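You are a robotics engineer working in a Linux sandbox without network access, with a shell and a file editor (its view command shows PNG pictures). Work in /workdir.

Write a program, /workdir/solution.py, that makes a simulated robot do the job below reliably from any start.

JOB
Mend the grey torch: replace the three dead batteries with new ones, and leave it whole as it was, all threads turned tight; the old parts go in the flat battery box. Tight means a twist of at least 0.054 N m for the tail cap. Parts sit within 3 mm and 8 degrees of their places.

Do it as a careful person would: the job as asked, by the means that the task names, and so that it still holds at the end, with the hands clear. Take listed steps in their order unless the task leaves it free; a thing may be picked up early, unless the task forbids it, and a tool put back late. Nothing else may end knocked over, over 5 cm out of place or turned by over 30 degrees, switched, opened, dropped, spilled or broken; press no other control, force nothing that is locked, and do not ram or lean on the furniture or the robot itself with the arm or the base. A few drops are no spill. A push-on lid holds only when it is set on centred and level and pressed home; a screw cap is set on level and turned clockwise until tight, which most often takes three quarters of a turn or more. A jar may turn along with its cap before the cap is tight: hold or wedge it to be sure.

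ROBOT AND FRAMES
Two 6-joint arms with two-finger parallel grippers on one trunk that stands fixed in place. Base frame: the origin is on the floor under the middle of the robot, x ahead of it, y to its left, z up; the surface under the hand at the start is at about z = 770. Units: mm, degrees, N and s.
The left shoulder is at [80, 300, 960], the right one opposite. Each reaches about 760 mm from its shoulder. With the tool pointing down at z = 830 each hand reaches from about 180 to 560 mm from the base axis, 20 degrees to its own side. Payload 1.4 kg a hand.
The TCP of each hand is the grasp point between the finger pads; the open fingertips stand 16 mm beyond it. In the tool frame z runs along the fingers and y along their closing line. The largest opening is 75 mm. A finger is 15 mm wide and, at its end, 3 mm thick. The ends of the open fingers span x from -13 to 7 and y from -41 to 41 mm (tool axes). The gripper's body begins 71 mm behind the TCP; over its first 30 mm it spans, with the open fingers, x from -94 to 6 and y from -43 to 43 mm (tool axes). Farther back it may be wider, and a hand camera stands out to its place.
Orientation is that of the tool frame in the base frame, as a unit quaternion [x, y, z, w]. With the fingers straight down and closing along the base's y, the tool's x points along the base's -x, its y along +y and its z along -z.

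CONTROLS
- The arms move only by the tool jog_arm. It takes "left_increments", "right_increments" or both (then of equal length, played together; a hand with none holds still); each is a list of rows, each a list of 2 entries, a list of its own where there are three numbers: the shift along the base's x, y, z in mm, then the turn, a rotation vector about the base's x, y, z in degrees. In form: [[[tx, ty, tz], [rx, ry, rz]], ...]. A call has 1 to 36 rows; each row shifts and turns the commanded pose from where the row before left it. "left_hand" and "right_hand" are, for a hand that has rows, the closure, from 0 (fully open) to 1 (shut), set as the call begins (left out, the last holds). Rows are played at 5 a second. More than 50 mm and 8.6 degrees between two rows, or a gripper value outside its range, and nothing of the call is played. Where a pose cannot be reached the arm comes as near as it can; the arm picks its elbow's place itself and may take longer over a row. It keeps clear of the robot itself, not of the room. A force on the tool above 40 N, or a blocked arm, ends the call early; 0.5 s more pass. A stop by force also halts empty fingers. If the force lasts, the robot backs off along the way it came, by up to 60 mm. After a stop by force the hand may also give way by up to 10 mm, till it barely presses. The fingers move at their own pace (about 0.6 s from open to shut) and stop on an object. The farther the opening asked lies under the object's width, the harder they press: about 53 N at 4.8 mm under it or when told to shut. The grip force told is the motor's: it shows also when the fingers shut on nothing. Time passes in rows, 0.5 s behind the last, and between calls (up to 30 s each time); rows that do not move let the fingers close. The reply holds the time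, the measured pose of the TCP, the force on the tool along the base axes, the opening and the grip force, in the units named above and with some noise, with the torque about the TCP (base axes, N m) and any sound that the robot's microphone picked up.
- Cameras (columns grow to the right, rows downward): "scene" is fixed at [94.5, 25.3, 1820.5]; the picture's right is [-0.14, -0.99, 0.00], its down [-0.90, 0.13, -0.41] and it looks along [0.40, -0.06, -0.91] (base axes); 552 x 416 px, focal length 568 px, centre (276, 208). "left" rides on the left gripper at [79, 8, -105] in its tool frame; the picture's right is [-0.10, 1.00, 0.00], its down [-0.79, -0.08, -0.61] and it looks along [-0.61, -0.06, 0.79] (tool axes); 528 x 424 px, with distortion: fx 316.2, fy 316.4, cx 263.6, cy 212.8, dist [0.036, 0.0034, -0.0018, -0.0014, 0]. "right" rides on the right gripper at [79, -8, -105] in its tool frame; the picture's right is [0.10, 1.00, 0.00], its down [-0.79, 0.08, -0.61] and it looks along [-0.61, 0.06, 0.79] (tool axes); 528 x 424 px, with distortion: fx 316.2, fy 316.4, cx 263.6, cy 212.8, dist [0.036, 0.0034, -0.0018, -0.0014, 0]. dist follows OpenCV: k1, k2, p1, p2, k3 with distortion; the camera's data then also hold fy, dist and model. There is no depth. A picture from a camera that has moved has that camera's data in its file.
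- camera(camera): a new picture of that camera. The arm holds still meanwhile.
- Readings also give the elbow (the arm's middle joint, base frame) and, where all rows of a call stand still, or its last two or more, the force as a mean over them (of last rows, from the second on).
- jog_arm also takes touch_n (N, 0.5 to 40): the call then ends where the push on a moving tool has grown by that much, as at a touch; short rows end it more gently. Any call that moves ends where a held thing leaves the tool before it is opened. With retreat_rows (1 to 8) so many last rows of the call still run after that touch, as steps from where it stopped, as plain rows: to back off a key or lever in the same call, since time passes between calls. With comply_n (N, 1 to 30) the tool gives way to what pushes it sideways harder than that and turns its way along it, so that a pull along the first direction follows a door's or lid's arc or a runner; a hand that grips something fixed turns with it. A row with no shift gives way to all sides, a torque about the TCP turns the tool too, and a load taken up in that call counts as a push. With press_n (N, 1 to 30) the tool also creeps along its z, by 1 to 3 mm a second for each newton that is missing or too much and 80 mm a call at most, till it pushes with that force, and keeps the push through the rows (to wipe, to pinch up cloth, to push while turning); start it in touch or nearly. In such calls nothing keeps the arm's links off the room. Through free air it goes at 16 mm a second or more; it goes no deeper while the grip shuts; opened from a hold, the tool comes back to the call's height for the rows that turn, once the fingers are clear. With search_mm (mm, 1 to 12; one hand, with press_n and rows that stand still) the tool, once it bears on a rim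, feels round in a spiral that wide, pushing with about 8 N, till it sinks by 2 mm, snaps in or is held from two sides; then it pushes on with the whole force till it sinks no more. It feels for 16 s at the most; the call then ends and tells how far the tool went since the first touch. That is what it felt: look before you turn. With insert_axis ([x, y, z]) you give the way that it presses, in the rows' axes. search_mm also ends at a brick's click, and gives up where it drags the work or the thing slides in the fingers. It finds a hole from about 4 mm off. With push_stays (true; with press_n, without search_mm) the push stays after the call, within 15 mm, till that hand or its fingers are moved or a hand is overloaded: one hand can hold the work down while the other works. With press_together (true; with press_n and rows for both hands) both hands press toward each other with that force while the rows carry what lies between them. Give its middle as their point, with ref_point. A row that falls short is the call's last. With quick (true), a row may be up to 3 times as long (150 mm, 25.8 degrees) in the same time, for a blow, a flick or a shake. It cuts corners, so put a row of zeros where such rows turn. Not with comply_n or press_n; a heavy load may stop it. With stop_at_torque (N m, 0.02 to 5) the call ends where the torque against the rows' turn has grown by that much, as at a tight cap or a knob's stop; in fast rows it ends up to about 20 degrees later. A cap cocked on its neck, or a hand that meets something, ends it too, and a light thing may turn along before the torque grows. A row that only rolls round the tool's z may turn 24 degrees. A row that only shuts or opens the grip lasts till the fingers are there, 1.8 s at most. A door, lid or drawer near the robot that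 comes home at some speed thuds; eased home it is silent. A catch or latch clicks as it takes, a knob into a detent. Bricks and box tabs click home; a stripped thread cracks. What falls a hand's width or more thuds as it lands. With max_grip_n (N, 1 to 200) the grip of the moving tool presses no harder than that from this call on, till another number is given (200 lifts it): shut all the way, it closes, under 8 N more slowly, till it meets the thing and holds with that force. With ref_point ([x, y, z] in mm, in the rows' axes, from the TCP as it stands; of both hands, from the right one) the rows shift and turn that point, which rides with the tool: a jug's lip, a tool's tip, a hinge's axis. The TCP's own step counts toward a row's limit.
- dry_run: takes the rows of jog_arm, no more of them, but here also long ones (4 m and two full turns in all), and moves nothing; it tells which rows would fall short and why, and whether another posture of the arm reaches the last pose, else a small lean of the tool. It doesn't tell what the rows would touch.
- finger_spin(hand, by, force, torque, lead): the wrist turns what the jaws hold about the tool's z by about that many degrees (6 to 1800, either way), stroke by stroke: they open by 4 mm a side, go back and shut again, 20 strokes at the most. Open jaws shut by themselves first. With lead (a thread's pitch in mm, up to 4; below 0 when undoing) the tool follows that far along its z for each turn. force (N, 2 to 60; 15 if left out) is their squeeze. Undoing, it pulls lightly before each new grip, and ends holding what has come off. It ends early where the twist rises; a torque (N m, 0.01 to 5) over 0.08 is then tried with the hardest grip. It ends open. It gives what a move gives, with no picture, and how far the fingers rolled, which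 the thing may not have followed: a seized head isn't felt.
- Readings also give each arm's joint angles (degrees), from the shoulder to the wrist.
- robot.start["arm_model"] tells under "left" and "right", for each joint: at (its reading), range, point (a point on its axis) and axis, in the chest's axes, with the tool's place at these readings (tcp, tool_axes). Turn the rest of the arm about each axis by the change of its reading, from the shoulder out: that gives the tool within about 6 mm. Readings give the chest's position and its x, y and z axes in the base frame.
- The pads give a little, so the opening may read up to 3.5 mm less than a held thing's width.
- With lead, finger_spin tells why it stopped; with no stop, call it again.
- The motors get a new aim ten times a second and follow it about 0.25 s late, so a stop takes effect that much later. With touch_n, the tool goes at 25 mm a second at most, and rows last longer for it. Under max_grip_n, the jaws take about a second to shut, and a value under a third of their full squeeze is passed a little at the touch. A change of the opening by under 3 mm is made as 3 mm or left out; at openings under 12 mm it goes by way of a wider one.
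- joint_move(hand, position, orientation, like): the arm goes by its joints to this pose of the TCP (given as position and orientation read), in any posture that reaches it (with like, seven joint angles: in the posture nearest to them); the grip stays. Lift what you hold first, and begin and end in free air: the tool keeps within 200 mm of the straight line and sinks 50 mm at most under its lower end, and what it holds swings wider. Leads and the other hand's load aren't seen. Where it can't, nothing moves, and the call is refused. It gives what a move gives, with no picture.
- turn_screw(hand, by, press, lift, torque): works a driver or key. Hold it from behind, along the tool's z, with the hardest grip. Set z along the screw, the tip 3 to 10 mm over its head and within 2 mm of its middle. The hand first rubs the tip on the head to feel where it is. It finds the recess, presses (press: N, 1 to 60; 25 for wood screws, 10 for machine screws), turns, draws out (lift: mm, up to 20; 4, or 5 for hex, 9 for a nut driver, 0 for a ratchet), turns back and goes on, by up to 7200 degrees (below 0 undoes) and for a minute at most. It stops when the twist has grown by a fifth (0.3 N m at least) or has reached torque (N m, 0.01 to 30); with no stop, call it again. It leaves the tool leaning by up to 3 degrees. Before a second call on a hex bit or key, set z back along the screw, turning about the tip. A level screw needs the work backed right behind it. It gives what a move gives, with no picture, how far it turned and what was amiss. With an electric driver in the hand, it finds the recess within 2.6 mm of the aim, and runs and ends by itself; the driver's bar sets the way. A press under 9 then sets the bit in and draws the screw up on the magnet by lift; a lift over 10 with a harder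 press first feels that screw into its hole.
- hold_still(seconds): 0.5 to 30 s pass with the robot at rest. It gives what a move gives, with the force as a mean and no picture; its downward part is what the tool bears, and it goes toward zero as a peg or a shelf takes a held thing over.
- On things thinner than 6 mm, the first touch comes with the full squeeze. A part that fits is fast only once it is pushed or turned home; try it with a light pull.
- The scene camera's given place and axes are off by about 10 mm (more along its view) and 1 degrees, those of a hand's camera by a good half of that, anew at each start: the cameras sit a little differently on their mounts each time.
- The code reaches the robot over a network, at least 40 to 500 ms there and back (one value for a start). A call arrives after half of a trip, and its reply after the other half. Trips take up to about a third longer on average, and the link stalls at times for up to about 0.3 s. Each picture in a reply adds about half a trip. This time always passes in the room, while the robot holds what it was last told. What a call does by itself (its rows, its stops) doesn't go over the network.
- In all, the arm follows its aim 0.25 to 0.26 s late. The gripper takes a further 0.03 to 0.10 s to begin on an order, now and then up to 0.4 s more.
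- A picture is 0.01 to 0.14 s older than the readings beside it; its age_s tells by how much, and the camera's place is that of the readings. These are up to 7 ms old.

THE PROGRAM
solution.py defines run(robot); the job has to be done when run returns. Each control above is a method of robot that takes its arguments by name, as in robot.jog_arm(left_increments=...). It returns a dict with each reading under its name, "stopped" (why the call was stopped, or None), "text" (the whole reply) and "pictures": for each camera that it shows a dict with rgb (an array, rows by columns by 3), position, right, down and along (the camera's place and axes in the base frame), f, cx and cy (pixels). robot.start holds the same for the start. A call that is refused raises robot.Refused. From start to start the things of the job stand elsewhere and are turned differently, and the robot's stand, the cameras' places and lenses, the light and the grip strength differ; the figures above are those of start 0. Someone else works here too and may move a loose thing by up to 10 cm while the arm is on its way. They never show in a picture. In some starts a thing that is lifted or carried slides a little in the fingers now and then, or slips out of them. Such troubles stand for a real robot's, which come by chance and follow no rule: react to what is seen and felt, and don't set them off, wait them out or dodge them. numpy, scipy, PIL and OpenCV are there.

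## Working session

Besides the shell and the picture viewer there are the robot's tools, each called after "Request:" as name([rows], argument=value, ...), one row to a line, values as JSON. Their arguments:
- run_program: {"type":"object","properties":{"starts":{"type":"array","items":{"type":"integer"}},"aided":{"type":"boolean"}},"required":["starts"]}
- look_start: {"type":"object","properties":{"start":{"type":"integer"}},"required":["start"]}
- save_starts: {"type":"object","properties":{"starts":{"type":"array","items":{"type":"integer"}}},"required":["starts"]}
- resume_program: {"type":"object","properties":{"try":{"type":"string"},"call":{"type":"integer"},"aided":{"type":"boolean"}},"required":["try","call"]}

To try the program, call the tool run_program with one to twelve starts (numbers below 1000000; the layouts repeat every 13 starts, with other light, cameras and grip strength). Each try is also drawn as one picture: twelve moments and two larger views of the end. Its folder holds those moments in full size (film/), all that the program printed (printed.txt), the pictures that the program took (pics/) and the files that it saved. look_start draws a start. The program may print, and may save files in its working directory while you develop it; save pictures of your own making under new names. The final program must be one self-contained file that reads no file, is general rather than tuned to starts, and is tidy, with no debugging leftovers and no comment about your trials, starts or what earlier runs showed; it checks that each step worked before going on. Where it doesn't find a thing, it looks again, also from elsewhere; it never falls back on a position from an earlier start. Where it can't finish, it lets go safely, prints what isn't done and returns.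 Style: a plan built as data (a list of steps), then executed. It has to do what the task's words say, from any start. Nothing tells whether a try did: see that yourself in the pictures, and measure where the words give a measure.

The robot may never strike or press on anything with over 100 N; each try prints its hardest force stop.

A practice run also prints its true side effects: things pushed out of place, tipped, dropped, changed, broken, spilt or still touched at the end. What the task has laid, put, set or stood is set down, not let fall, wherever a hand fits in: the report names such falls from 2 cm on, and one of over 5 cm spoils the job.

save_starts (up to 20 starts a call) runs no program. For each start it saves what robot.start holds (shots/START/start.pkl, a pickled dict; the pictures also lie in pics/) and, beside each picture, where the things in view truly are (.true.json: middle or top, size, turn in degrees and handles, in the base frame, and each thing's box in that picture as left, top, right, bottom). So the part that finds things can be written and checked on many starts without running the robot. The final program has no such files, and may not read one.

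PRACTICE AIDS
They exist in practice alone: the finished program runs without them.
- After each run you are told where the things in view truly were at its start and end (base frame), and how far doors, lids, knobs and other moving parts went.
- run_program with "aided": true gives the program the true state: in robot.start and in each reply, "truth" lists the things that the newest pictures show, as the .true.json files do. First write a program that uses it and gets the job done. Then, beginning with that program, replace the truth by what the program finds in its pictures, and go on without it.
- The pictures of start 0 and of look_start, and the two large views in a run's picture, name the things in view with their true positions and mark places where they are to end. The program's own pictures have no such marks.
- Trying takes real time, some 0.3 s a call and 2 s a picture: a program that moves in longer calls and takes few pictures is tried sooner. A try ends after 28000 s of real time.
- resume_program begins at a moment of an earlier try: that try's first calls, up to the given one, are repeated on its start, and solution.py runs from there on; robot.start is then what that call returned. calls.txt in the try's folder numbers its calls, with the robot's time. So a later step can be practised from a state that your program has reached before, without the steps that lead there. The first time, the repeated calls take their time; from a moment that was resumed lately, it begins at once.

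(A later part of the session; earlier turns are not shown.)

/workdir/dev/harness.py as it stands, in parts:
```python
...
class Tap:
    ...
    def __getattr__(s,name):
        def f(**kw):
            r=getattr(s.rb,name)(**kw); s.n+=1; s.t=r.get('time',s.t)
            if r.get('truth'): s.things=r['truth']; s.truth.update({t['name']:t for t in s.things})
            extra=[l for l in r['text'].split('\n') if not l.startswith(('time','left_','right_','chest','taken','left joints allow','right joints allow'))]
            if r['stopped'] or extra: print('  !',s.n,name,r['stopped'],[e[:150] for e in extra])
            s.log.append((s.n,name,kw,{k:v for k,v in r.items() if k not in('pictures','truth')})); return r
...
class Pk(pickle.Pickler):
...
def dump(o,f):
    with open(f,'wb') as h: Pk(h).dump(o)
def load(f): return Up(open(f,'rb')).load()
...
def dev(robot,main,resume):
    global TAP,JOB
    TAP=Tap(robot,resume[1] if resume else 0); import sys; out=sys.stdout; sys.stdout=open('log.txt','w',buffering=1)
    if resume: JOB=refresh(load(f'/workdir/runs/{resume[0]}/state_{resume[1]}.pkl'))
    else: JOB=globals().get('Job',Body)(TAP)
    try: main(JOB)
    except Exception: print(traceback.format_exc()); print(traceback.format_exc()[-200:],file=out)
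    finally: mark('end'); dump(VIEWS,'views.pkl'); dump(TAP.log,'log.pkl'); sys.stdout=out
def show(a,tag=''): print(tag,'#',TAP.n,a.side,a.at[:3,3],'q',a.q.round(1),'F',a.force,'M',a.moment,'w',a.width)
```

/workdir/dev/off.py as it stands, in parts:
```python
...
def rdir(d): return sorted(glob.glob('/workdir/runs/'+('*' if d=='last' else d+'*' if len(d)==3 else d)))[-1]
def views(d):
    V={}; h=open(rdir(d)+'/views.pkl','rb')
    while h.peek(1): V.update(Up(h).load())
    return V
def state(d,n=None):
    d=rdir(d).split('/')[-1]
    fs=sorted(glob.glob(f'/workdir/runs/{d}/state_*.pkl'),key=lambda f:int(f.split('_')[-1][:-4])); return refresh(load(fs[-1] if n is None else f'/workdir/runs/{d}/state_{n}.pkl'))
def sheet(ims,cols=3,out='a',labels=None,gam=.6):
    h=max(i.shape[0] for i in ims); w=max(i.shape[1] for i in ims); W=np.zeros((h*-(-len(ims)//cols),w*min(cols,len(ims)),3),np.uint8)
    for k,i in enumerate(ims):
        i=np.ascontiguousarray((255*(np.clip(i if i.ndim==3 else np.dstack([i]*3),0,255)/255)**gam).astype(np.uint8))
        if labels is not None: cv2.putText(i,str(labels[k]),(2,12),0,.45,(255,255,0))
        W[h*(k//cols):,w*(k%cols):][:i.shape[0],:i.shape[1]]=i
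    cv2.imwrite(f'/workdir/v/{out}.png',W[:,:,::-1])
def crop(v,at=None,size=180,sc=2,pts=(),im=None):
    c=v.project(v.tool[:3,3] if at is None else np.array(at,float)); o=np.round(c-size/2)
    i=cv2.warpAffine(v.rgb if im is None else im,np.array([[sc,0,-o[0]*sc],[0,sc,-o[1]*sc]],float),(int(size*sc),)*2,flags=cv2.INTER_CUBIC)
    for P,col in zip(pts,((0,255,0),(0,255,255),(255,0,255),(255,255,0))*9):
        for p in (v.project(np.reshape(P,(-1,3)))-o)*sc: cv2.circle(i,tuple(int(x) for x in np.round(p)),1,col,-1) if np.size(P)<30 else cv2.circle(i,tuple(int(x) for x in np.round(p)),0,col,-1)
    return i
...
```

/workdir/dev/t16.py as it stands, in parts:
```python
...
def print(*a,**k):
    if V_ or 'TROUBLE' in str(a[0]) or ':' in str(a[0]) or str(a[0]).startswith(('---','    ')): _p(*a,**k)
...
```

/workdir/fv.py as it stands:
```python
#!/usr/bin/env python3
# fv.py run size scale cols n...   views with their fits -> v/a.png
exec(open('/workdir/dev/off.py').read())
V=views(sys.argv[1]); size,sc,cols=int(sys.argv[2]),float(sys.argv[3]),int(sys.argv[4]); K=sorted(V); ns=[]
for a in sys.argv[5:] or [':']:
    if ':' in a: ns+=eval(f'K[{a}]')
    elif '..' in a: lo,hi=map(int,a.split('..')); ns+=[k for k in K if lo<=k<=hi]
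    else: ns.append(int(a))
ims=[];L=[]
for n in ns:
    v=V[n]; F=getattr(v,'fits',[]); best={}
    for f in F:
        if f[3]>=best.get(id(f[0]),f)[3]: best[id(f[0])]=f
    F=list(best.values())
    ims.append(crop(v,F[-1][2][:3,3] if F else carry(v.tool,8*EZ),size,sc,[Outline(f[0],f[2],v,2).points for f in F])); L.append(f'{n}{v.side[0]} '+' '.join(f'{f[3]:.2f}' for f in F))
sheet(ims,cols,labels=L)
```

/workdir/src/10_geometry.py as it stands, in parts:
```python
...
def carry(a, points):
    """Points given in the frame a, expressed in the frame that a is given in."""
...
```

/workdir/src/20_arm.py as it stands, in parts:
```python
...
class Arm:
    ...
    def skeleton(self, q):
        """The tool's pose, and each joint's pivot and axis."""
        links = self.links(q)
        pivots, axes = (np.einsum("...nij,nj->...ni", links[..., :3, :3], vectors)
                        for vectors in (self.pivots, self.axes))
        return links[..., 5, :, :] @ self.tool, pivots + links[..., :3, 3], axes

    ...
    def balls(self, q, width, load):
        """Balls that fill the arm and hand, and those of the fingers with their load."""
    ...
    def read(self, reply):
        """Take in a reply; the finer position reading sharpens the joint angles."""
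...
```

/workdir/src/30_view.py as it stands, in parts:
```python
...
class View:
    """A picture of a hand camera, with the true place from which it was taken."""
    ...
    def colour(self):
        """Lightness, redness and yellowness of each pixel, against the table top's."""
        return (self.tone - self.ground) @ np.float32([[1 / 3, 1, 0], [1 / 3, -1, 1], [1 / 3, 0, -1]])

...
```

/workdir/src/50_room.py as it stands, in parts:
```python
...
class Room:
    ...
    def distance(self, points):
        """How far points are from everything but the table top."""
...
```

```bash
cd /workdir; for d in runs/044_start*; do echo "--- $d"; grep -E "both|proud|^put in|put in new cell . [0-9]|unsettled|TROUBLE" $d/log.txt | sed 's/  */ /g; s/array//g' | cut -c1-150 | grep -v "^ TROUBLE" | head -42; done
```

```text
--- runs/044_start13
 unsettled 210 [-0.77 -0.64 -3.33 -0.01 0.52 -0.27]
 unsettled 362 [-2.47 -0.28 -2.39 0.29 0.72 0.06]
 both [-9.1 20.8 -2.1] [-7.8 21.6 2.4] [-9.3 21.8 -0. ] [-9.6 22. 1.6]
 proud 414 [ 7.76 -0.09 -18.29 5.6 -0.09 21.66] 0.6999261733930511
 proud 427 [ 6.14 -0.25 -18.25 5.85 -0.25 21.75] 0.7464772717938402
 proud 437 [ 6.07 -0.18 -18.23 5.78 -0.17 21.77] 0.6821534621350956
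 proud 449 [ 5.99 -0.17 -18.12 5.42 -0.17 21.87] 0.6091406566405012
put in new cell 1: the new cell is not where it should be
put in new cell 1: the new cell is not where it should be
 unsettled 488 [-0.9 -0.13 -2.08 -0.02 0.12 -0.35]
put in new cell 1: there is no room or reach to pick up the new cell
 unsettled 524 [-2.54 2.3 -2.24 0.85 1.25 0.28]
 unsettled 559 [ 0.06 0.13 -1.01 0.07 0.55 0.36]
put in new cell 1: there is no room or reach to pick up the new cell
put in new cell 1: the left hand fell short
 unsettled 662 [ 1.19 0.72 -0.11 -0.24 -0.13 0.01]
put in new cell 1: the carrier is not where it should be
--- runs/044_start14
 unsettled 348 [-0.27 0.04 -0.96 0.04 0.57 -0.01]
 both [22. -0.2 2.7] [19.3 0.4 6.6] [22.1 -0.1 4.7] [19.6 0.3 6.6]
 proud 399 [ 6.15 -0.39 -19.84 4.84 -0.39 20.14] 1.3190719989310011
 proud 414 [ -0.02 -0.08 -19.11 -1.29 -0.08 20.87] 0.5676646943575946
== mark 414 t=667 put in new cell 1 20:12 1582 MB
 both [-14.7 -16.1 -2.8] [-15.4 -14.3 -2.8] [-16.5 -16.7 -4.5] [-15.6 -15.6 -3.8]
 proud 557 [ 8.64 -0.3 -17.84 7.54 -0.29 22.14] 1.4024950000642564
put in new cell 2: a new cell does not go into its slot
 both [-13.2 -18. -1.4] [-14.6 -16.8 -1.1] [-13.5 -17.8 -1.7] [-13.5 -17.8 -1.3]
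 proud 589 [ 5.27 0.36 -17.11 5.3 0.34 22.89] 1.0802078895143228
 proud 602 [ 2.35 0.38 -17.04 2.38 0.37 22.96] 1.4254316128008064
 proud 617 [ 0.78 0.26 -16.99 0.85 0.25 23.01] 1.753243259237885
== mark 617 t=936 put in new cell 2 20:21 1582 MB
 both [-13.9 15.3 2.8] [-12.8 11.6 3. ] [-14.4 14.7 1.6] [-12.7 12.9 3.4]
 proud 775 [ 5. -0. -19. 5. 0. 21.] 0.0
put in new cell 3: a new cell does not go into its slot
 both [-11.5 19.4 1.2] [-9. 15.8 3.8] [-12.1 12.7 1. ] [-11.3 11.5 3.2]
 proud 808 [ 5. 0. -19. 5. 0. 21.] 0.0
put in new cell 3: a new cell does not go into its slot
 both [-11.8 18.9 2.3] [-14.3 17.6 3.7] [-12.5 18.6 2.5] [-12.8 18.6 3.3]
 proud 829 [ 10.16 -0.15 -17.17 6.01 -0.13 22.61] 0.5304173354586079
put in new cell 3: a new cell does not go into its slot
 both [-12. 19. 1.1] [-14. 18.9 1. ] [-12.4 18.2 1. ] [-13.1 19.1 0.7]
 proud 859 [ 6.64 0.01 -17.39 6.6 0.01 22.61] 0.5415766836176974
 proud 874 [ -0. 0. -19. -0. 0. 21.] 0.0
 proud 885 [ -0. 0. -19. -0. 0. 21.] 0.0
 proud 898 [ 0.19 -0.03 -17.67 0.23 -0.03 22.33] 0.841558513122518
== mark 898 t=1327 put in new cell 3 20:33 1582 MB
 both [-2.1 1.6 14.4] [ 2.6 3.1 15.5] [-1.1 0.9 14.4] [-1.7 3. 15.4]
 both [ 1.1 -2.6 14. ] [ 3.9 -1.8 12.5] [-1.1 -1.2 11.2] [-1.1 -0.8 13.2]
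 unsettled 1202 [1.79 1.76 1.93 0.26 0.5 0.21]
 unsettled 1231 [ 0.65 1.12 -0.16 -0.43 0.2 0.17]
--- runs/044_start15
 unsettled 194 [-0.35 -0.05 -0.98 -0.16 -0.02 0.11]
--- runs/044_start17
 unsettled 205 [ 0.2 0.02 -0.4 -0.66 0.24 -0.06]
 unsettled 322 [ 1.67 0.97 -0.7 -0.87 -0.21 0.17]
 unsettled 365 [ 1.09 -0.33 -2. 0.28 -0.12 0.19]
 unsettled 388 [ 0.6 -0.67 0.42 -0.29 0.41 0.02]
 both [-12.9 -18.2 1.7] [-13.2 -18.1 2.1] [-13.7 -19.4 -0.1] [-12.9 -18.2 1.9]
 proud 474 [ 8.66 0.18 -19.22 7.36 0.16 20.76] 1.0177961457283564
put in new cell 1: a new cell does not go into its slot
 both [ -7.5 -22.2 3.1] [ -5.5 -23.3 5.6] [ -7.4 -25.6 2.5] [ -6.2 -22.7 5.5]
 proud 513 [ 8.49 0.07 -19.18 7.97 0.06 20.82] 1.531186232593691
put in new cell 1: a new cell does not go into its slot
 both [-13.3 -19.2 3.2] [ -7.7 -14.3 9.6] [-12.7 -13.8 6.1] [-10.3 -11.3 9.5]
 proud 552 [ 6.35 -0.03 -18.22 6.93 -0.02 21.78] 1.092581503777834
put in new cell 1: stopped in row 5 (right hand): the held thing left the tool; the commanded pose is now the measured one
 unsettled 607 [ 1.14 0.45 1.42 0.38 -0.08 0.21]
put in new cell 1: there is no room or reach to pick up the carrier
put in new cell 1: the new cell is not where it should be
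 both [-12.3 -18.3 1.6] [ -9.2 -19. 2.2] [-12.7 -17.9 1.7] [-12.2 -17.3 2.5]
 proud 709 [ 8.17 -0.35 -18.98 6.58 -0.33 20.99] 1.0845024722745307
put in new cell 1: a new cell does not go into its slot
--- runs/044_start18
 unsettled 263 [ 0.78 0.37 1.24 0.11 -0.66 0.06]
 unsettled 337 [-6.56 4.46 26.85 2.04 3.11 -2.09]
--- runs/044_start20
 unsettled 191 [-0.21 0.29 -1.13 -0.12 -0.31 0.11]
 unsettled 274 [-0.47 -0.48 -0.57 -0.58 0.57 -0.24]
 unsettled 304 [ 0.2 1.6 0.75 1.07 -0.61 0.13]
 unsettled 320 [-0.86 -0.95 -8.34 -0.02 -0.25 -1.87]
 unsettled 419 [ 0.21 0.44 -6.39 0.06 -0.11 -1.23]
 both [-13.8 -16.8 3.4] [-16.1 -19.6 3. ] [-16.8 -19.5 3.5] [-16.6 -19.4 3.2]
 proud 444 [ 7.91 -0.26 -19.85 5.8 -0.31 20.09] 0.9419217576023993
 proud 459 [ 6.03 -0.16 -19.65 4.57 -0.17 20.32] 1.1843089048418356
put in new cell 1: the left hand fell short
put in new cell 1: the right hand fell short
put in new cell 1: the right hand cannot reach that far
put in new cell 1: the right hand fell short
put in new cell 1: the right hand fell short
put in new cell 1: the new cell is not where it should be
--- runs/044_start21
 unsettled 286 [ 0.21 5.23 2.04 0.65 -0.07 0.22]
put in new cell 1: the left hand got no proper hold of the new cell
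 both [-11.6 -17.8 3.2] [-10.6 -16.8 3.5] [ -9.7 -18.4 4. ] [ -9.6 -18.3 3.6]
 proud 420 [ 7.25 0.13 -17.66 5.84 0.12 22.32] 1.5569476717662236
 proud 434 [ 0.27 0.23 -16.83 0.34 0.22 23.17] 1.661229416713255
== mark 434 t=732 put in new cell 1 20:14 1591 MB
 unsettled 462 [ 4.51 1.4 -0.82 0.29 -0.17 0.02]
--- runs/044_start23
 both [-11.9 -18.3 2.2] [-12.9 -17.9 1.4] [-11.8 -17.7 2.9] [-12.4 -18.5 1.5]
 proud 393 [ 6.26 -0.12 -21.33 6.99 -0.13 18.67] 0.756886209438237
 proud 405 [ -7. 0.05 -20.37 -6.37 0.05 19.63] 0.742050560126989
== mark 405 t=670 put in new cell 1 20:12 1587 MB
 both [21.9 -0.2 2.7] [20.3 1.4 0.4] [23.2 -0.2 2.1] [21.5 -0.1 1.5]
 proud 563 [ 5.13 0.19 -17.44 5.13 0.16 22.56] 1.0688272118675248
 proud 575 [ 1.13 -0.13 -18.48 -0.67 -0.12 21.48] 0.2803766817256941
== mark 575 t=924 put in new cell 2 20:20 1587 MB
 unsettled 654 [ 0.23 -0.13 0.4 0.18 -0.24 -0.05]
 both [-16.3 14.4 -3.2] [-15.2 13.6 -2.7] [-18.2 15.3 -1.1] [-16.3 13.7 -3. ]
 proud 735 [ 4.9 -0.01 -20.34 5.13 -0. 19.66] 0.766398105524911
 proud 746 [ -1.41 0.05 -17.6 -1.35 0.06 22.4 ] 0.40182721040606995
== mark 746 t=1173 put in new cell 3 20:27 1588 MB
 both [ 0. 2.2 15.1] [ 1. 5.9 14.4] [ 0. 3. 15.1] [-0.5 4.9 15. ]
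 unsettled 984 [-0.82 0.33 -4.18 -0.17 -0.37 0.01]
--- runs/044_start25
 unsettled 342 [ 1.4 -0.11 0.13 0.35 -0.7 -0.03]
 both [-12.8 -18.1 2.2] [-16.5 -16.3 0.3] [-14.7 -17.9 0.8] [-14.7 -17.9 0.4]
 proud 386 [ 8.54 0.02 -17.54 4.54 0.02 22.26] 0.6101809191901305
put in new cell 1: a new cell does not go into its slot
 both [-13.2 -17.1 2.1] [-21.5 -12.4 1.5] [-14.7 -16.2 1.2] [-15.1 -16.5 1. ]
 proud 419 [ 10.24 -0.13 -17.37 6.15 -0.15 22.42] 1.1468339248414172
put in new cell 1: a new cell does not go into its slot
 both [-11.4 -18.7 2.4] [-15.7 -19.2 1.4] [-10.3 -17.6 2.9] [-11.7 -20.1 0.9]
 proud 450 [ 5.55 0.12 -16.89 4.97 0.13 23.11] 0.9557173395274758
 proud 463 [ 4.01 0.06 -17.88 0.73 0.09 21.99] 1.304820687075218
 proud 474 [ 4.06 0. -17.86 1.43 0. 22.05] 1.3549941298995072
 proud 487 [ 4.02 -0.29 -17.61 2.42 -0.36 22.36] 1.0522974059229921
put in new cell 1: the new cell is not where it should be
 both [-10.5 -19.4 3.6] [-13.2 -18.7 2.9] [-10.3 -19.7 2.6] [-10.4 -19.9 2.6]
 proud 555 [ 6.49 0.01 -20.86 6.61 0.02 19.14] 0.9800526920561078
 proud 572 [ 3.22 -0.03 -16.55 0.5 -0.04 23.35] 1.2181962807365854
 proud 582 [ 3.17 -0.03 -16.61 0.68 -0.03 23.31] 1.1433650097587378
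 proud 595 [ 2.69 -0.03 -16.65 0.92 -0.05 23.31] 1.54205495629466
put in new cell 1: the new cell is not where it should be
put in new cell 1: the right hand fell short
put in new cell 1: the carrier is not where it should be
```

```bash
cd /workdir; ./fv.py 044_start21 130 3 4 400..434; cp v/a.png v/b.png; ./sv.py 044_start21 130 3 4 400..434; cat sv.py
```

```text
#!/usr/bin/env python3
# sv.py run [size scale cols] n...   views of a run -> v/a.png (size 0 = whole)
exec(open('/workdir/dev/off.py').read())
sheet([np.zeros((8,8,3))]); V=views(sys.argv[1]); size,sc,cols=int(sys.argv[2]),float(sys.argv[3]),int(sys.argv[4]); K=sorted(V); ns=[]
for a in sys.argv[5:] or [':']:
    if ':' in a: ns+=eval(f'K[{a}]')
    elif '..' in a: lo,hi=map(int,a.split('..')); ns+=[k for k in K if lo<=k<=hi]
    else: ns.append(int(a))
sheet([crop(V[n],None,size,sc) if size else cv2.resize(V[n].rgb,None,fx=sc,fy=sc,interpolation=cv2.INTER_AREA) for n in ns],cols,labels=[f'{n}{V[n].side[0]}' for n in ns])Traceback (most recent call last):
  File "/workdir/./fv.py", line 16, in <module>
    sheet(ims,cols,labels=L)
    ~~~~~^^^^^^^^^^^^^^^^^^^
  File "<string>", line 22, in sheet
ValueError: max() iterable argument is empty
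Traceback (most recent call last):
  File "/workdir/./sv.py", line 9, in <module>
    sheet([crop(V[n],None,size,sc) if size else cv2.resize(V[n].rgb,None,fx=sc,fy=sc,interpolation=cv2.INTER_AREA) for n in ns],cols,labels=[f'{n}{V[n].side[0]}' for n in ns])
    ~~~~~^^^^^^^^^^^^^^^^^^^^^^^^^^^^^^^^^^^^^^^^^^^^^^^^^^^^^^^^^^^^^^^^^^^^^^^^^^^^^^^^^^^^^^^^^^^^^^^^^^^^^^^^^^^^^^^^^^^^^^^^^^^^^^^^^^^^^^^^^^^^^^^^^^^^^^^^^^^^^^^^^^^^^^
  File "<string>", line 22, in sheet
ValueError: max() iterable argument is empty
```

View /workdir/v/b.png

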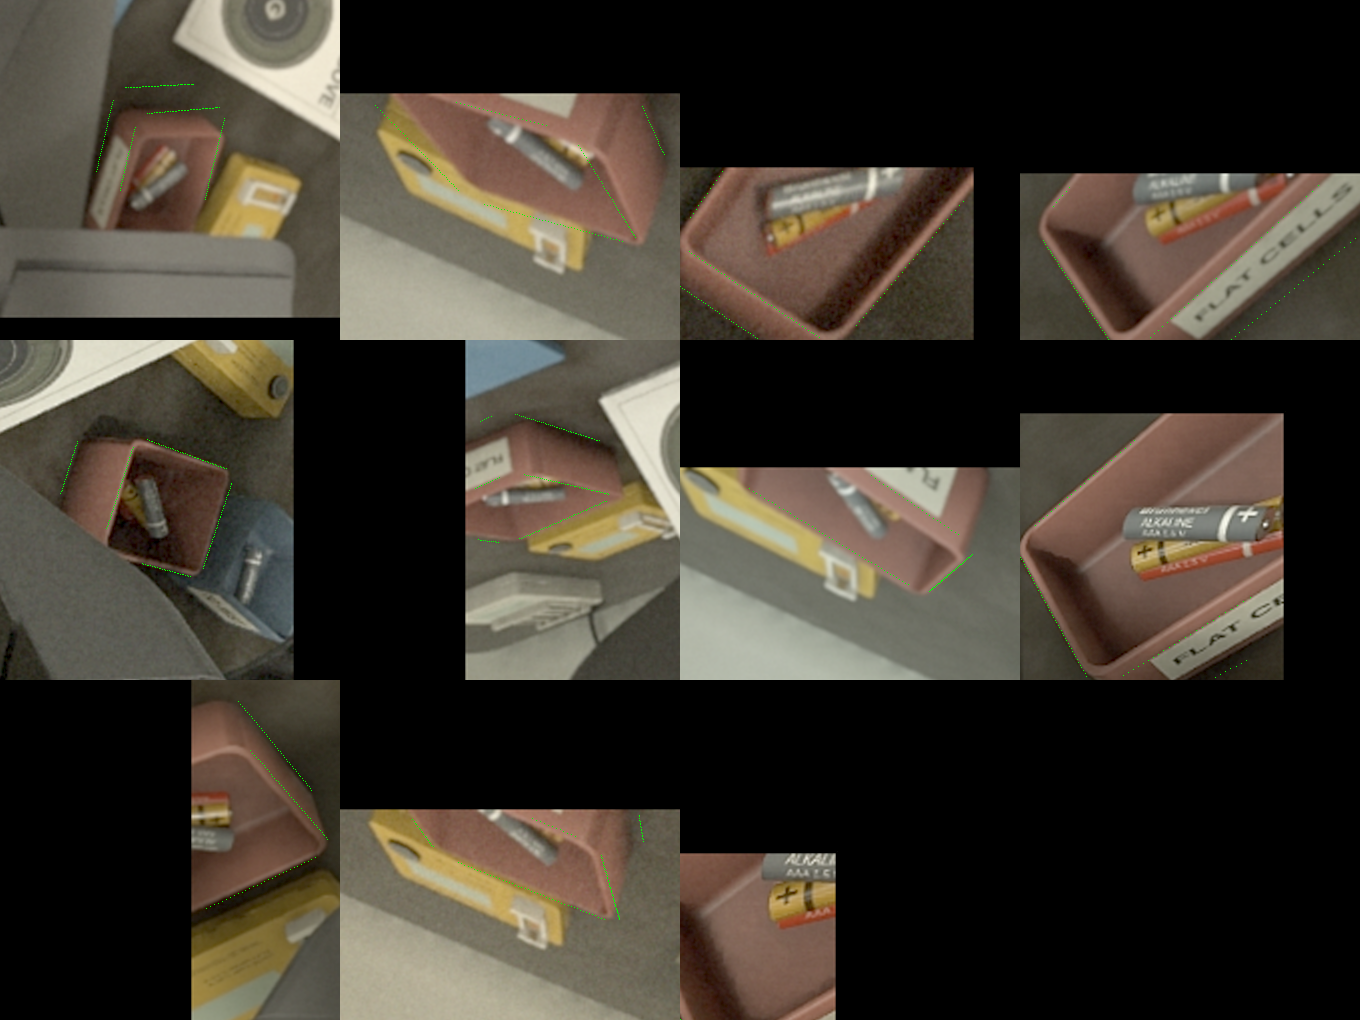

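```bash
cd /workdir; ls runs/044_start21/pics | wc -l; ls runs/044_start21/pics | tail -8; cat runs/044_start21/pics/$(ls runs/044_start21/pics | grep json | tail -1) | head -c 900; echo; grep -c camera runs/044_start21/calls.txt; tail -3 runs/044_start21/calls.txt | cut -c1-200; df -h /workdir | tail -1; du -sh runs
```

```text
268
652_left.json
652_left.png
654_left.json
654_left.png
656_left.json
656_left.png
659_left.json
659_left.png
{"position": [209.9, 40.6, 847.7], "right": [-0.6596, 0.7475, 0.0783], "down": [0.0801, -0.0337, 0.9963], "along": [0.7473, 0.6635, -0.0375], "f": 316.2, "cx": 263.6, "cy": 212.8, "fy": 316.4, "dist": [0.036, 0.0034, -0.0018, -0.0014, 0], "model": "radial", "age_s": 0.034}
131
605 1015.7 s jog_arm
606 1019.4 s jog_arm
607 1019.6 s camera
/dev/vda        252G  4.0G   78G   5% /
2.6G	runs
```

```bash
cd /workdir; sed -i "s/finally: mark('end'); dump(VIEWS,'views.pkl');/finally: mark('end'); flush(0);/" dev/harness.py
cat > dev/rebuild.py <<'E'
exec(open('/workdir/dev/off.py').read())
for d in sorted(glob.glob('/workdir/runs/044*')):
    name=d.split('/')[-1]; J=state(name); log=load(d+'/log.pkl'); fs=sorted(glob.glob(d+'/pics/*.png'),key=lambda f:int(f.split('/')[-1].split('_')[0]))[3:]
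    cams=[l for l in log if l[1]=='camera']; print(name,len(fs),len(cams))
    k=0; h=open(d+'/views.pkl','wb')
    for n,nm,kw,r in log:
        if 'left_position' in r:
            for a in J.arms: a.read(r)
        if nm=='camera' and k<len(fs):
            p=json.load(open(fs[k][:-3]+'json')); p['rgb']=cv2.imread(fs[k])[:,:,::-1].copy(); assert kw['camera'] in fs[k]; k+=1
            for a in J.arms: a.load=None
            v=View(p,getattr(J,kw['camera'])); v.n=n; Pk(h).dump({n:v})
    h.close()
E
python3 dev/rebuild.py; ./sv.py 044_start21 130 3 4 400..434
```

```text
044_start13 138 138
044_start14 251 251
044_start15 89 89
044_start17 135 135
044_start18 89 89
044_start20 99 99
044_start21 131 131
044_start23 240 240
044_start25 140 140
```

View /workdir/v/a.png

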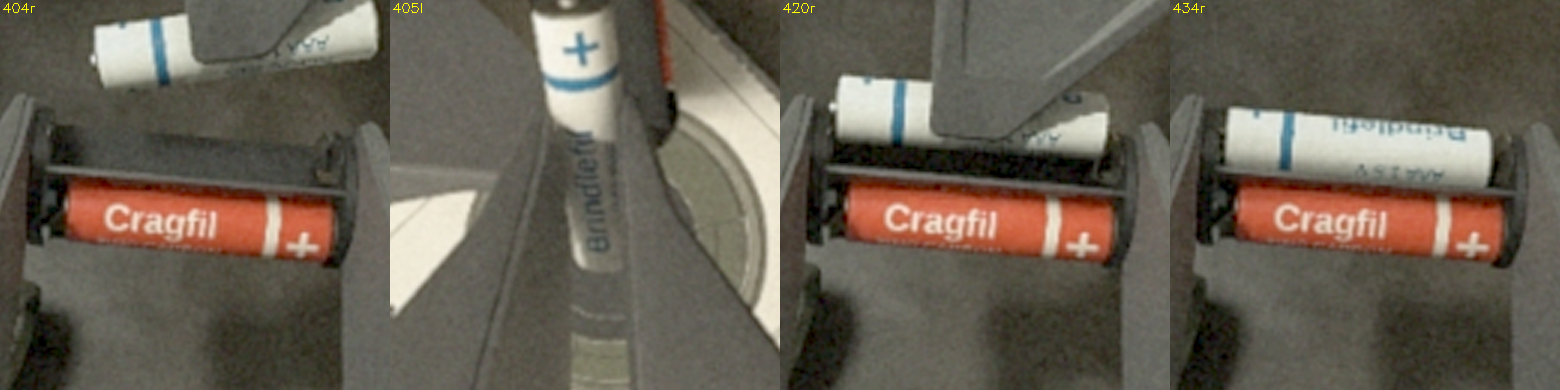

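```bash
cd /workdir; cat > dev/t40.py <<'E'
exec(open('/workdir/dev/off.py').read())
import re
ims=[];L=[]
for s in sys.argv[1:]:
    V=views('044_start'+s)
    for l in open(rdir('044_start'+s)+'/log.txt'):
        m=re.match(r'  proud (\d+)',l)
        if m: v=V[int(m[1])]; ims.append(crop(v,carry(v.tool,[2,0,10]),130,2.3)[35:-45]); L.append(s+':'+m[1])
sheet(ims,5,labels=L,gam=.5)
E
python3 dev/t40.py 13 14 17 20
```

```text
(no output)
```

View /workdir/v/a.png

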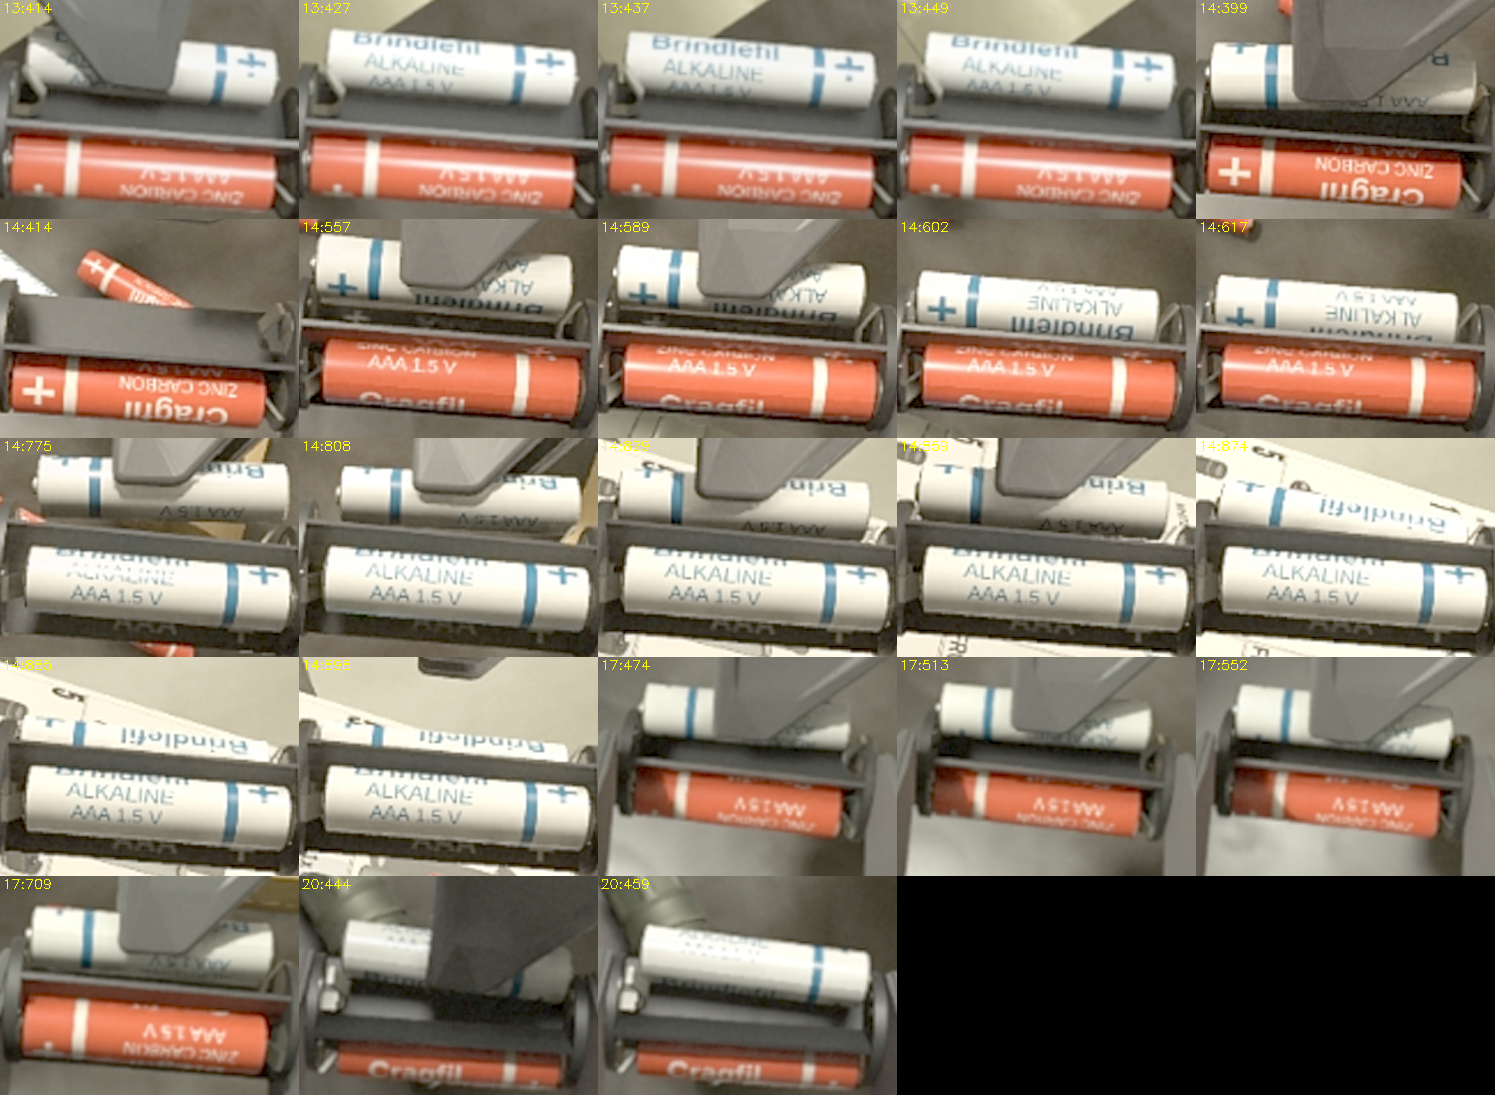

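```bash
cd /workdir; cat > dev/t41.py <<'E'
exec(open('/workdir/dev/off.py').read())
ims=[];L=[]
for a in sys.argv[1:]:
    s,n=a.split(':'); v=views('044_start'+s)[int(n)]
    ims.append(crop(v,carry(v.tool,[0,0,9]),160,4.6)[170:-190]); L.append(a)
sheet(ims,2,labels=L,gam=.42)
E
python3 dev/t41.py 14:414 21:404 13:449 20:459 14:617 25:487
```

```text
(no output)
```

View /workdir/v/a.png

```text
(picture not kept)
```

```bash
cd /workdir
for s in 15 20 17; do echo "--- $s"; ./lg 044_start$s | grep -A22 "set the tail cap aside" | cut -c1-210 | tail -22; done
```

```text
--- 15
 choose take out the carrier [265.44 135.2 895.36 -3.41 5.34 31.31 -48.73 0.35] 2.31
 measure 206 r torch [-3.3 0.2 0.1 -0. -1. -0.6] 0.82
 measure 209 l torch [ 1.1 -1.3 -0.5 0. 1.8 1.1] 0.6
 measure 211 l torch [ 0.9 -1.8 -0.7 -0. -0.8 0.1] 0.69
 measure 213 l torch [ 0. 0.6 -0.4 0. -0.3 -0.4] 0.73
 tilt 219 [-0.62 -2.33 1.11 0.59 -0.42 -0.09]
 tilt 221 [-1.06 -2.46 -0.96 0.76 -0.01 -0.32]
 ! 224 jog_arm stopped in row 5 (left hand): the arm was blocked; the commanded pose is now the measured one ['the left forearm leant on something, up to 15 N', 'stops so far: 1', 'stopped in row 5 (left hand):
take out the carrier: stopped in row 5 (left hand): the arm was blocked; the commanded pose is now the measured one
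 TROUBLE 224 ['carry_out', 'take_out_carrier', 'tilt_together', 'play']
 ! 225 jog_arm None ['stops so far: 1']
 ! 226 jog_arm None ['stops so far: 1']
 choose take out the carrier [260.04 7.33 913.7 -17.79 3.2 29.57 -63.44 0.31] 2.0
 ! 227 jog_arm None ['stops so far: 1']
 ! 228 jog_arm None ['stops so far: 1']
 measure 229 r torch [-2.3 3.1 0.6 -0.1 -0.5 -0.1] 0.66
 ! 230 jog_arm None ['stops so far: 1']
 ! 231 jog_arm None ['stops so far: 1']
 measure 232 l torch [ 1.9 -2.4 1.3 0.5 1.7 -0.1] 0.82
 ! 233 jog_arm None ['stops so far: 1']
 measure 234 l torch [-1.2 1.9 0.5 0. 0.3 1. ] 0.7
 ! 235 jog_arm None ['stops so far: 1']
--- 20
 choose take out the carrier [266.48 85.51 878.48 -12.03 5.56 28.24 -49.23 0.42] 2.13
 measure 202 r torch [-6.2 2.3 -0.2 -0.6 -3.5 -0.6] 0.78
 measure 205 l torch [ 1.6 -1.7 -0.9 0.3 1.7 0.8] 0.76
 measure 209 l torch [ 0.3 1. 1.1 -0.1 -0.3 0.1] 0.7
 measure 211 l torch [-0.2 0.7 0.2 -0. -0.2 0.2] 0.68
 tilt 214 [ 0.75 -0.68 2.84 0.64 0.02 0.44]
 tilt 216 [ 2. -1.52 3.77 0.45 -0.51 -0.5 ]
 ! 219 jog_arm stopped in row 3 (left hand): the arm was blocked (forearm on something outside); the commanded pose is now the measured one ['the left forearm leant on something, up to 18 N', 'stops so far: 1',
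take out the carrier: stopped in row 3 (left hand): the arm was blocked (forearm on something outside); the commanded pose is now the measured one
 TROUBLE 219 ['carry_out', 'take_out_carrier', 'tilt_together', 'play']
 ! 220 jog_arm None ['stops so far: 1']
 ! 221 jog_arm None ['stops so far: 1']
 choose take out the carrier [252.16 36.58 905.08 -14.69 3.18 29.36 -56.13 0.41] 1.99
 ! 222 jog_arm None ['stops so far: 1']
 ! 223 jog_arm None ['stops so far: 1']
 ! 224 jog_arm None ['stops so far: 1']
 ! 225 jog_arm None ['stops so far: 1']
 ! 226 jog_arm None ['stops so far: 1']
 measure 227 r torch [-1.6 -0.2 -1. -0.3 -1.2 -0.8] 0.65
 ! 228 jog_arm None ['stops so far: 1']
 ! 229 jog_arm None ['stops so far: 1']
 measure 230 l torch [ 1.2 -3.3 -0.5 0.6 2.7 0.5] 0.75
--- 17
 choose take out the carrier [ 388.5 -2.44 868.54 -154.25 4.97 -58.02 4.67 0.12] 1.92
 measure 215 r torch [-1.9 1.6 1.1 -0.4 1.2 1.1] 0.82
 measure 219 l torch [-0. -1.3 0.6 0.4 -1.2 -1.8] 0.67
 ! 221 jog_arm None ['left hand out of reach, approached as far as the arm can: row 1 (row 1: the arm would meet the other arm; short by 7.0 mm and 1.0 degrees)']
take out the carrier: the left hand fell short
 TROUBLE 221 ['carry_out', 'take_out_carrier', 'close_in', 'settle', 'play']
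 choose take out the carrier [327.24 130.21 929.42 20.65 4.02 89.06 -51.09 0.59] 2.72
 ! 225 jog_arm None ['the right forearm leant on something, up to 5 N']
 measure 229 r torch [-2.3 1.5 -0.1 0.1 0. -2.1] 0.84
 measure 232 l torch [ 2.6 -1.1 -1.6 -0.2 0.3 1.1] 0.66
 measure 238 l torch [-0.8 0.2 0.4 -0.1 0.6 -1.8] 0.76
 measure 242 l torch [ 0.4 -0.8 0.9 -0.3 0.5 1.5] 0.6
 tilt 246 [ -6.2 -12.84 -1.1 0.93 -0.09 -1.38]
 tilt 248 [ -3.75 -11.83 0.87 1.35 -0.08 -2.06]
 tilt 251 [ -4.65 -10.75 1.19 0.64 -0.63 -1.99]
 tilt 254 [-5.16 -1.99 3.05 -0.09 -1.02 -0.74]
 tilt 258 [ -0.93 -12.42 2.58 0. -0.8 -1.78]
 tilt 261 [ -1.97 -11.82 0.43 0.18 -0.52 -1.52]
 measure 266 l torch [-1.4 2.2 -0.3 0.4 -0.8 -1.8] 0.73
 grip 275 carrier 21.8
 measure 277 l carrier [-5. -2.8 -1.3 10.7 1.9 0.1] 0.64
== mark 277 t=613 take out the carrier 20:10 228 MB
```

```bash
cd /workdir; grep -h "^  !" runs/044_start*/log.txt | sed 's/^  ! [0-9]* //; s/[0-9]\+/N/g' | cut -c1-260 | sort | uniq -c | sort -rn | head -30
```

```text
    487 jog_arm None ['head pan, tilt: [-N.N, N.N]']
    386 jog_arm None ['stops so far: N']
      7 jog_arm None ['the left forearm leant on something, up to N N']
      7 jog_arm None ['the left forearm leant on something, up to N N', 'stops so far: N']
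      2 jog_arm stopped in row N (left hand): the arm was blocked; the commanded pose is now the measured one ['the left forearm leant on something, up to N N', 'stops so far: N', 'stopped in row N (left hand): the arm was blocked; the commanded pose is now the measur
      2 jog_arm None ['the left forearm leant on something, up to N N', 'head pan, tilt: [-N.N, N.N]']
      2 jog_arm None ['right hand out of reach, approached as far as the arm can: row N (row N: joint N at its end (N is at the shoulder); short by N.N mm and N.N degrees)', 'stops so far: N']
      1 jog_arm stopped in row N (right hand): the held thing left the tool; the commanded pose is now the measured one ['stopped in row N (right hand): the held thing left the tool; the commanded pose is now the measured one']
      1 jog_arm stopped in row N (left hand): the held thing left the tool; the commanded pose is now the measured one ['heard: thud', 'stopped in row N (left hand): the held thing left the tool; the commanded pose is now the measured one']
      1 jog_arm stopped in row N (left hand): the arm was blocked (forearm on something outside); the commanded pose is now the measured one ['the left forearm leant on something, up to N N', 'stops so far: N', 'stopped in row N (left hand): the arm was blocked (forea
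      1 jog_arm None ['the right forearm leant on something, up to N N']
      1 jog_arm None ['right hand out of reach, approached as far as the arm can: row N (row N: the arm would meet the other arm; short by N.N mm and N.N degrees)', 'head pan, tilt: [-N.N, N.N]']
      1 jog_arm None ['right hand out of reach, approached as far as the arm can: row N (row N: joint N, N at its end (N is at the shoulder); short by N.N mm and N.N degree', 'stops so far: N']
      1 jog_arm None ['right hand out of reach, approached as far as the arm can: row N (row N: joint N at its end (N is at the shoulder); short by N.N mm and N.N degrees', 'stops so far: N']
      1 jog_arm None ['left hand out of reach, approached as far as the arm can: row N (row N: the arm would meet the other arm; short by N.N mm and N.N degrees)']
      1 jog_arm None ['heard: thud, thud']
      1 jog_arm None ['heard: thud']
      1 jog_arm None ['heard: thud', 'stops so far: N']
      1 jog_arm None ['head pan, tilt: [-N.N, N.N]', 'heard: thud, thud, thud']
      1 jog_arm None ['head pan, tilt: [-N.N, N.N]', 'heard: thud']
      1 jog_arm None ["left hand out of reach, approached as far as the arm can: row N (row N: the arm can't take that pose from this posture; short by N.N mm and N.N degree"]
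```

```bash
cd /workdir; sed -i "s/'left joints allow','right joints allow'/'left joints allow','right joints allow','head pan','stops so far'/" dev/harness.py; cat > dev/t42.py <<'E'
exec(open('/workdir/dev/off.py').read())
import re
for d in sorted(glob.glob('/workdir/runs/044*')):
    name=d.split('/')[-1]; J=state(name); log=load(d+'/log.pkl'); low=[]
    for n,nm,kw,r in log:
        if 'left_position' in r:
            for a in J.arms: a.read(r); a.load=None
            m=re.search(r'the (\w+) forearm leant on something, up to (\d+)',r['text'])
            if m:
                a=getattr(J,m[1]); T,P,_=a.skeleton(a.true_q); b=a.balls(a.true_q,a.width,None)[0]
                print(name[4:],n,m[1],m[2],'edge',round(J.room.edge),'q',a.q.round(),'P',P[2:5].round().astype(int).tolist(),'tab',round((b[:,2]-b[:,3]).min()-J.room.top),'room',round(float((J.room.distance(b[:,:3])-b[:,3]).min())))
            for a in J.arms:
                P=a.skeleton(a.true_q)[1]; low.append((round(P[3,2]),round(P[3,0]),round(P[4,2]),a.side[0],n,bool(m)))
    print('   lowest',sorted(l for l in low if not l[-1])[:40:10])
E
python3 dev/t42.py
```

```text
   lowest [(916, 435, 898, 'r', 645, False), (918, 244, 885, 'l', 238, False), (919, 332, 922, 'r', 306, False), (919, 333, 922, 'r', 297, False)]
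   lowest [(946, 355, 862, 'l', 333, False), (947, 254, 900, 'r', 941, False), (948, 221, 961, 'l', 650, False), (949, 277, 885, 'l', 722, False)]
start15 224 left 15 edge 176 q [ 7. 46. 90. 70. 40.  5.] P [[271, 274, 1140], [479, 249, 999], [479, 249, 915]] tab 59 room 20
start15 248 left 18 edge 176 q [26. 53. 82. 58. 22. 24.] P [[269, 199, 1117], [462, 107, 983], [480, 98, 902]] tab 48 room 24
start15 277 left 8 edge 176 q [ 8. 53. 90. 74. 28.  3.] P [[290, 270, 1117], [482, 245, 955], [468, 247, 872]] tab 33 room 16
start15 278 left 5 edge 176 q [ 8. 53. 90. 74. 28.  3.] P [[291, 270, 1116], [482, 245, 954], [468, 247, 871]] tab 32 room 15
start15 279 left 4 edge 176 q [ 7. 44. 97. 63. 28.  4.] P [[262, 274, 1149], [461, 250, 996], [467, 249, 912]] tab 64 room 28
start15 322 left 5 edge 176 q [11. 52. 86. 74. 34.  4.] P [[285, 256, 1120], [489, 218, 977], [483, 219, 893]] tab 45 room 16
start15 323 left 6 edge 176 q [11. 52. 85. 74. 34.  4.] P [[287, 256, 1118], [491, 218, 975], [485, 219, 892]] tab 43 room 14
start15 324 left 9 edge 176 q [11. 53. 85. 74. 34.  4.] P [[289, 255, 1115], [491, 217, 970], [484, 219, 886]] tab 38 room 10
   lowest [(953, 192, 963, 'r', 420, False), (954, 193, 965, 'r', 409, False), (955, 194, 965, 'r', 383, False), (959, 405, 914, 'r', 133, False)]
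start17 225 right 5 edge 228 q [ 50.  22. 112.  13. 100. -88.] P [[140, -215, 1203], [281, -54, 1071], [329, 0, 1027]] tab 132 room 129
   lowest [(917, 285, 930, 'l', 297, False), (918, 286, 922, 'l', 317, False), (919, 288, 933, 'l', 301, False), (927, 301, 963, 'r', 269, False)]
   lowest [(960, 462, 879, 'r', 108, False), (962, 443, 889, 'r', 204, False), (964, 440, 888, 'r', 121, False), (964, 440, 889, 'r', 135, False)]
start20 219 left 18 edge 176 q [18. 51. 84. 66. 39.  5.] P [[277, 235, 1124], [481, 170, 991], [489, 167, 908]] tab 48 room 22
start20 246 left 8 edge 176 q [24. 56. 81. 70. 29. 13.] P [[280, 206, 1105], [471, 119, 965], [473, 119, 881]] tab 32 room 40
   lowest [(960, 213, 880, 'l', 386, False), (965, 392, 900, 'r', 121, False), (966, 398, 900, 'r', 191, False), (968, 394, 902, 'r', 156, False)]
start21 220 left 8 edge 176 q [25. 48. 82. 54. 16. 14.] P [[262, 201, 1132], [462, 104, 1014], [489, 90, 936]] tab 84 room 28
start21 221 left 10 edge 176 q [25. 49. 83. 53. 15. 15.] P [[263, 200, 1131], [461, 104, 1008], [488, 90, 929]] tab 79 room 26
start21 222 left 13 edge 176 q [25. 50. 83. 54. 15. 14.] P [[265, 198, 1127], [461, 102, 1001], [486, 89, 922]] tab 72 room 25
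start21 223 left 6 edge 176 q [25. 50. 83. 54. 15. 13.] P [[265, 198, 1127], [461, 102, 1001], [486, 89, 921]] tab 72 room 25
start21 224 left 11 edge 176 q [25. 58. 76. 70. 14. 12.] P [[286, 189, 1095], [479, 95, 962], [481, 93, 878]] tab 38 room 12
start21 225 left 7 edge 176 q [25. 58. 78. 68. 13. 13.] P [[286, 189, 1095], [475, 97, 956], [478, 95, 872]] tab 33 room 12
start21 226 left 5 edge 176 q [24. 49. 84. 54. 16. 14.] P [[265, 200, 1129], [461, 106, 1002], [485, 94, 923]] tab 72 room 26
   lowest [(942, 266, 859, 'l', 342, False), (970, 289, 971, 'l', 398, False), (980, 344, 897, 'r', 501, False), (980, 345, 897, 'r', 512, False)]
   lowest [(945, 407, 863, 'l', 665, False), (949, 298, 885, 'l', 513, False), (951, 376, 927, 'l', 253, False), (954, 376, 934, 'l', 263, False)]
start25 267 left 4 edge 176 q [29. 46. 92. 35. 20. 23.] P [[250, 204, 1142], [429, 105, 994], [469, 84, 923]] tab 67 room 25
start25 268 left 7 edge 176 q [29. 46. 92. 36. 20. 23.] P [[251, 204, 1141], [430, 105, 994], [469, 84, 923]] tab 67 room 24
   lowest [(922, 325, 859, 'r', 604, False), (941, 240, 857, 'l', 331, False), (956, 238, 995, 'r', 222, False), (956, 364, 873, 'r', 587, False)]
```

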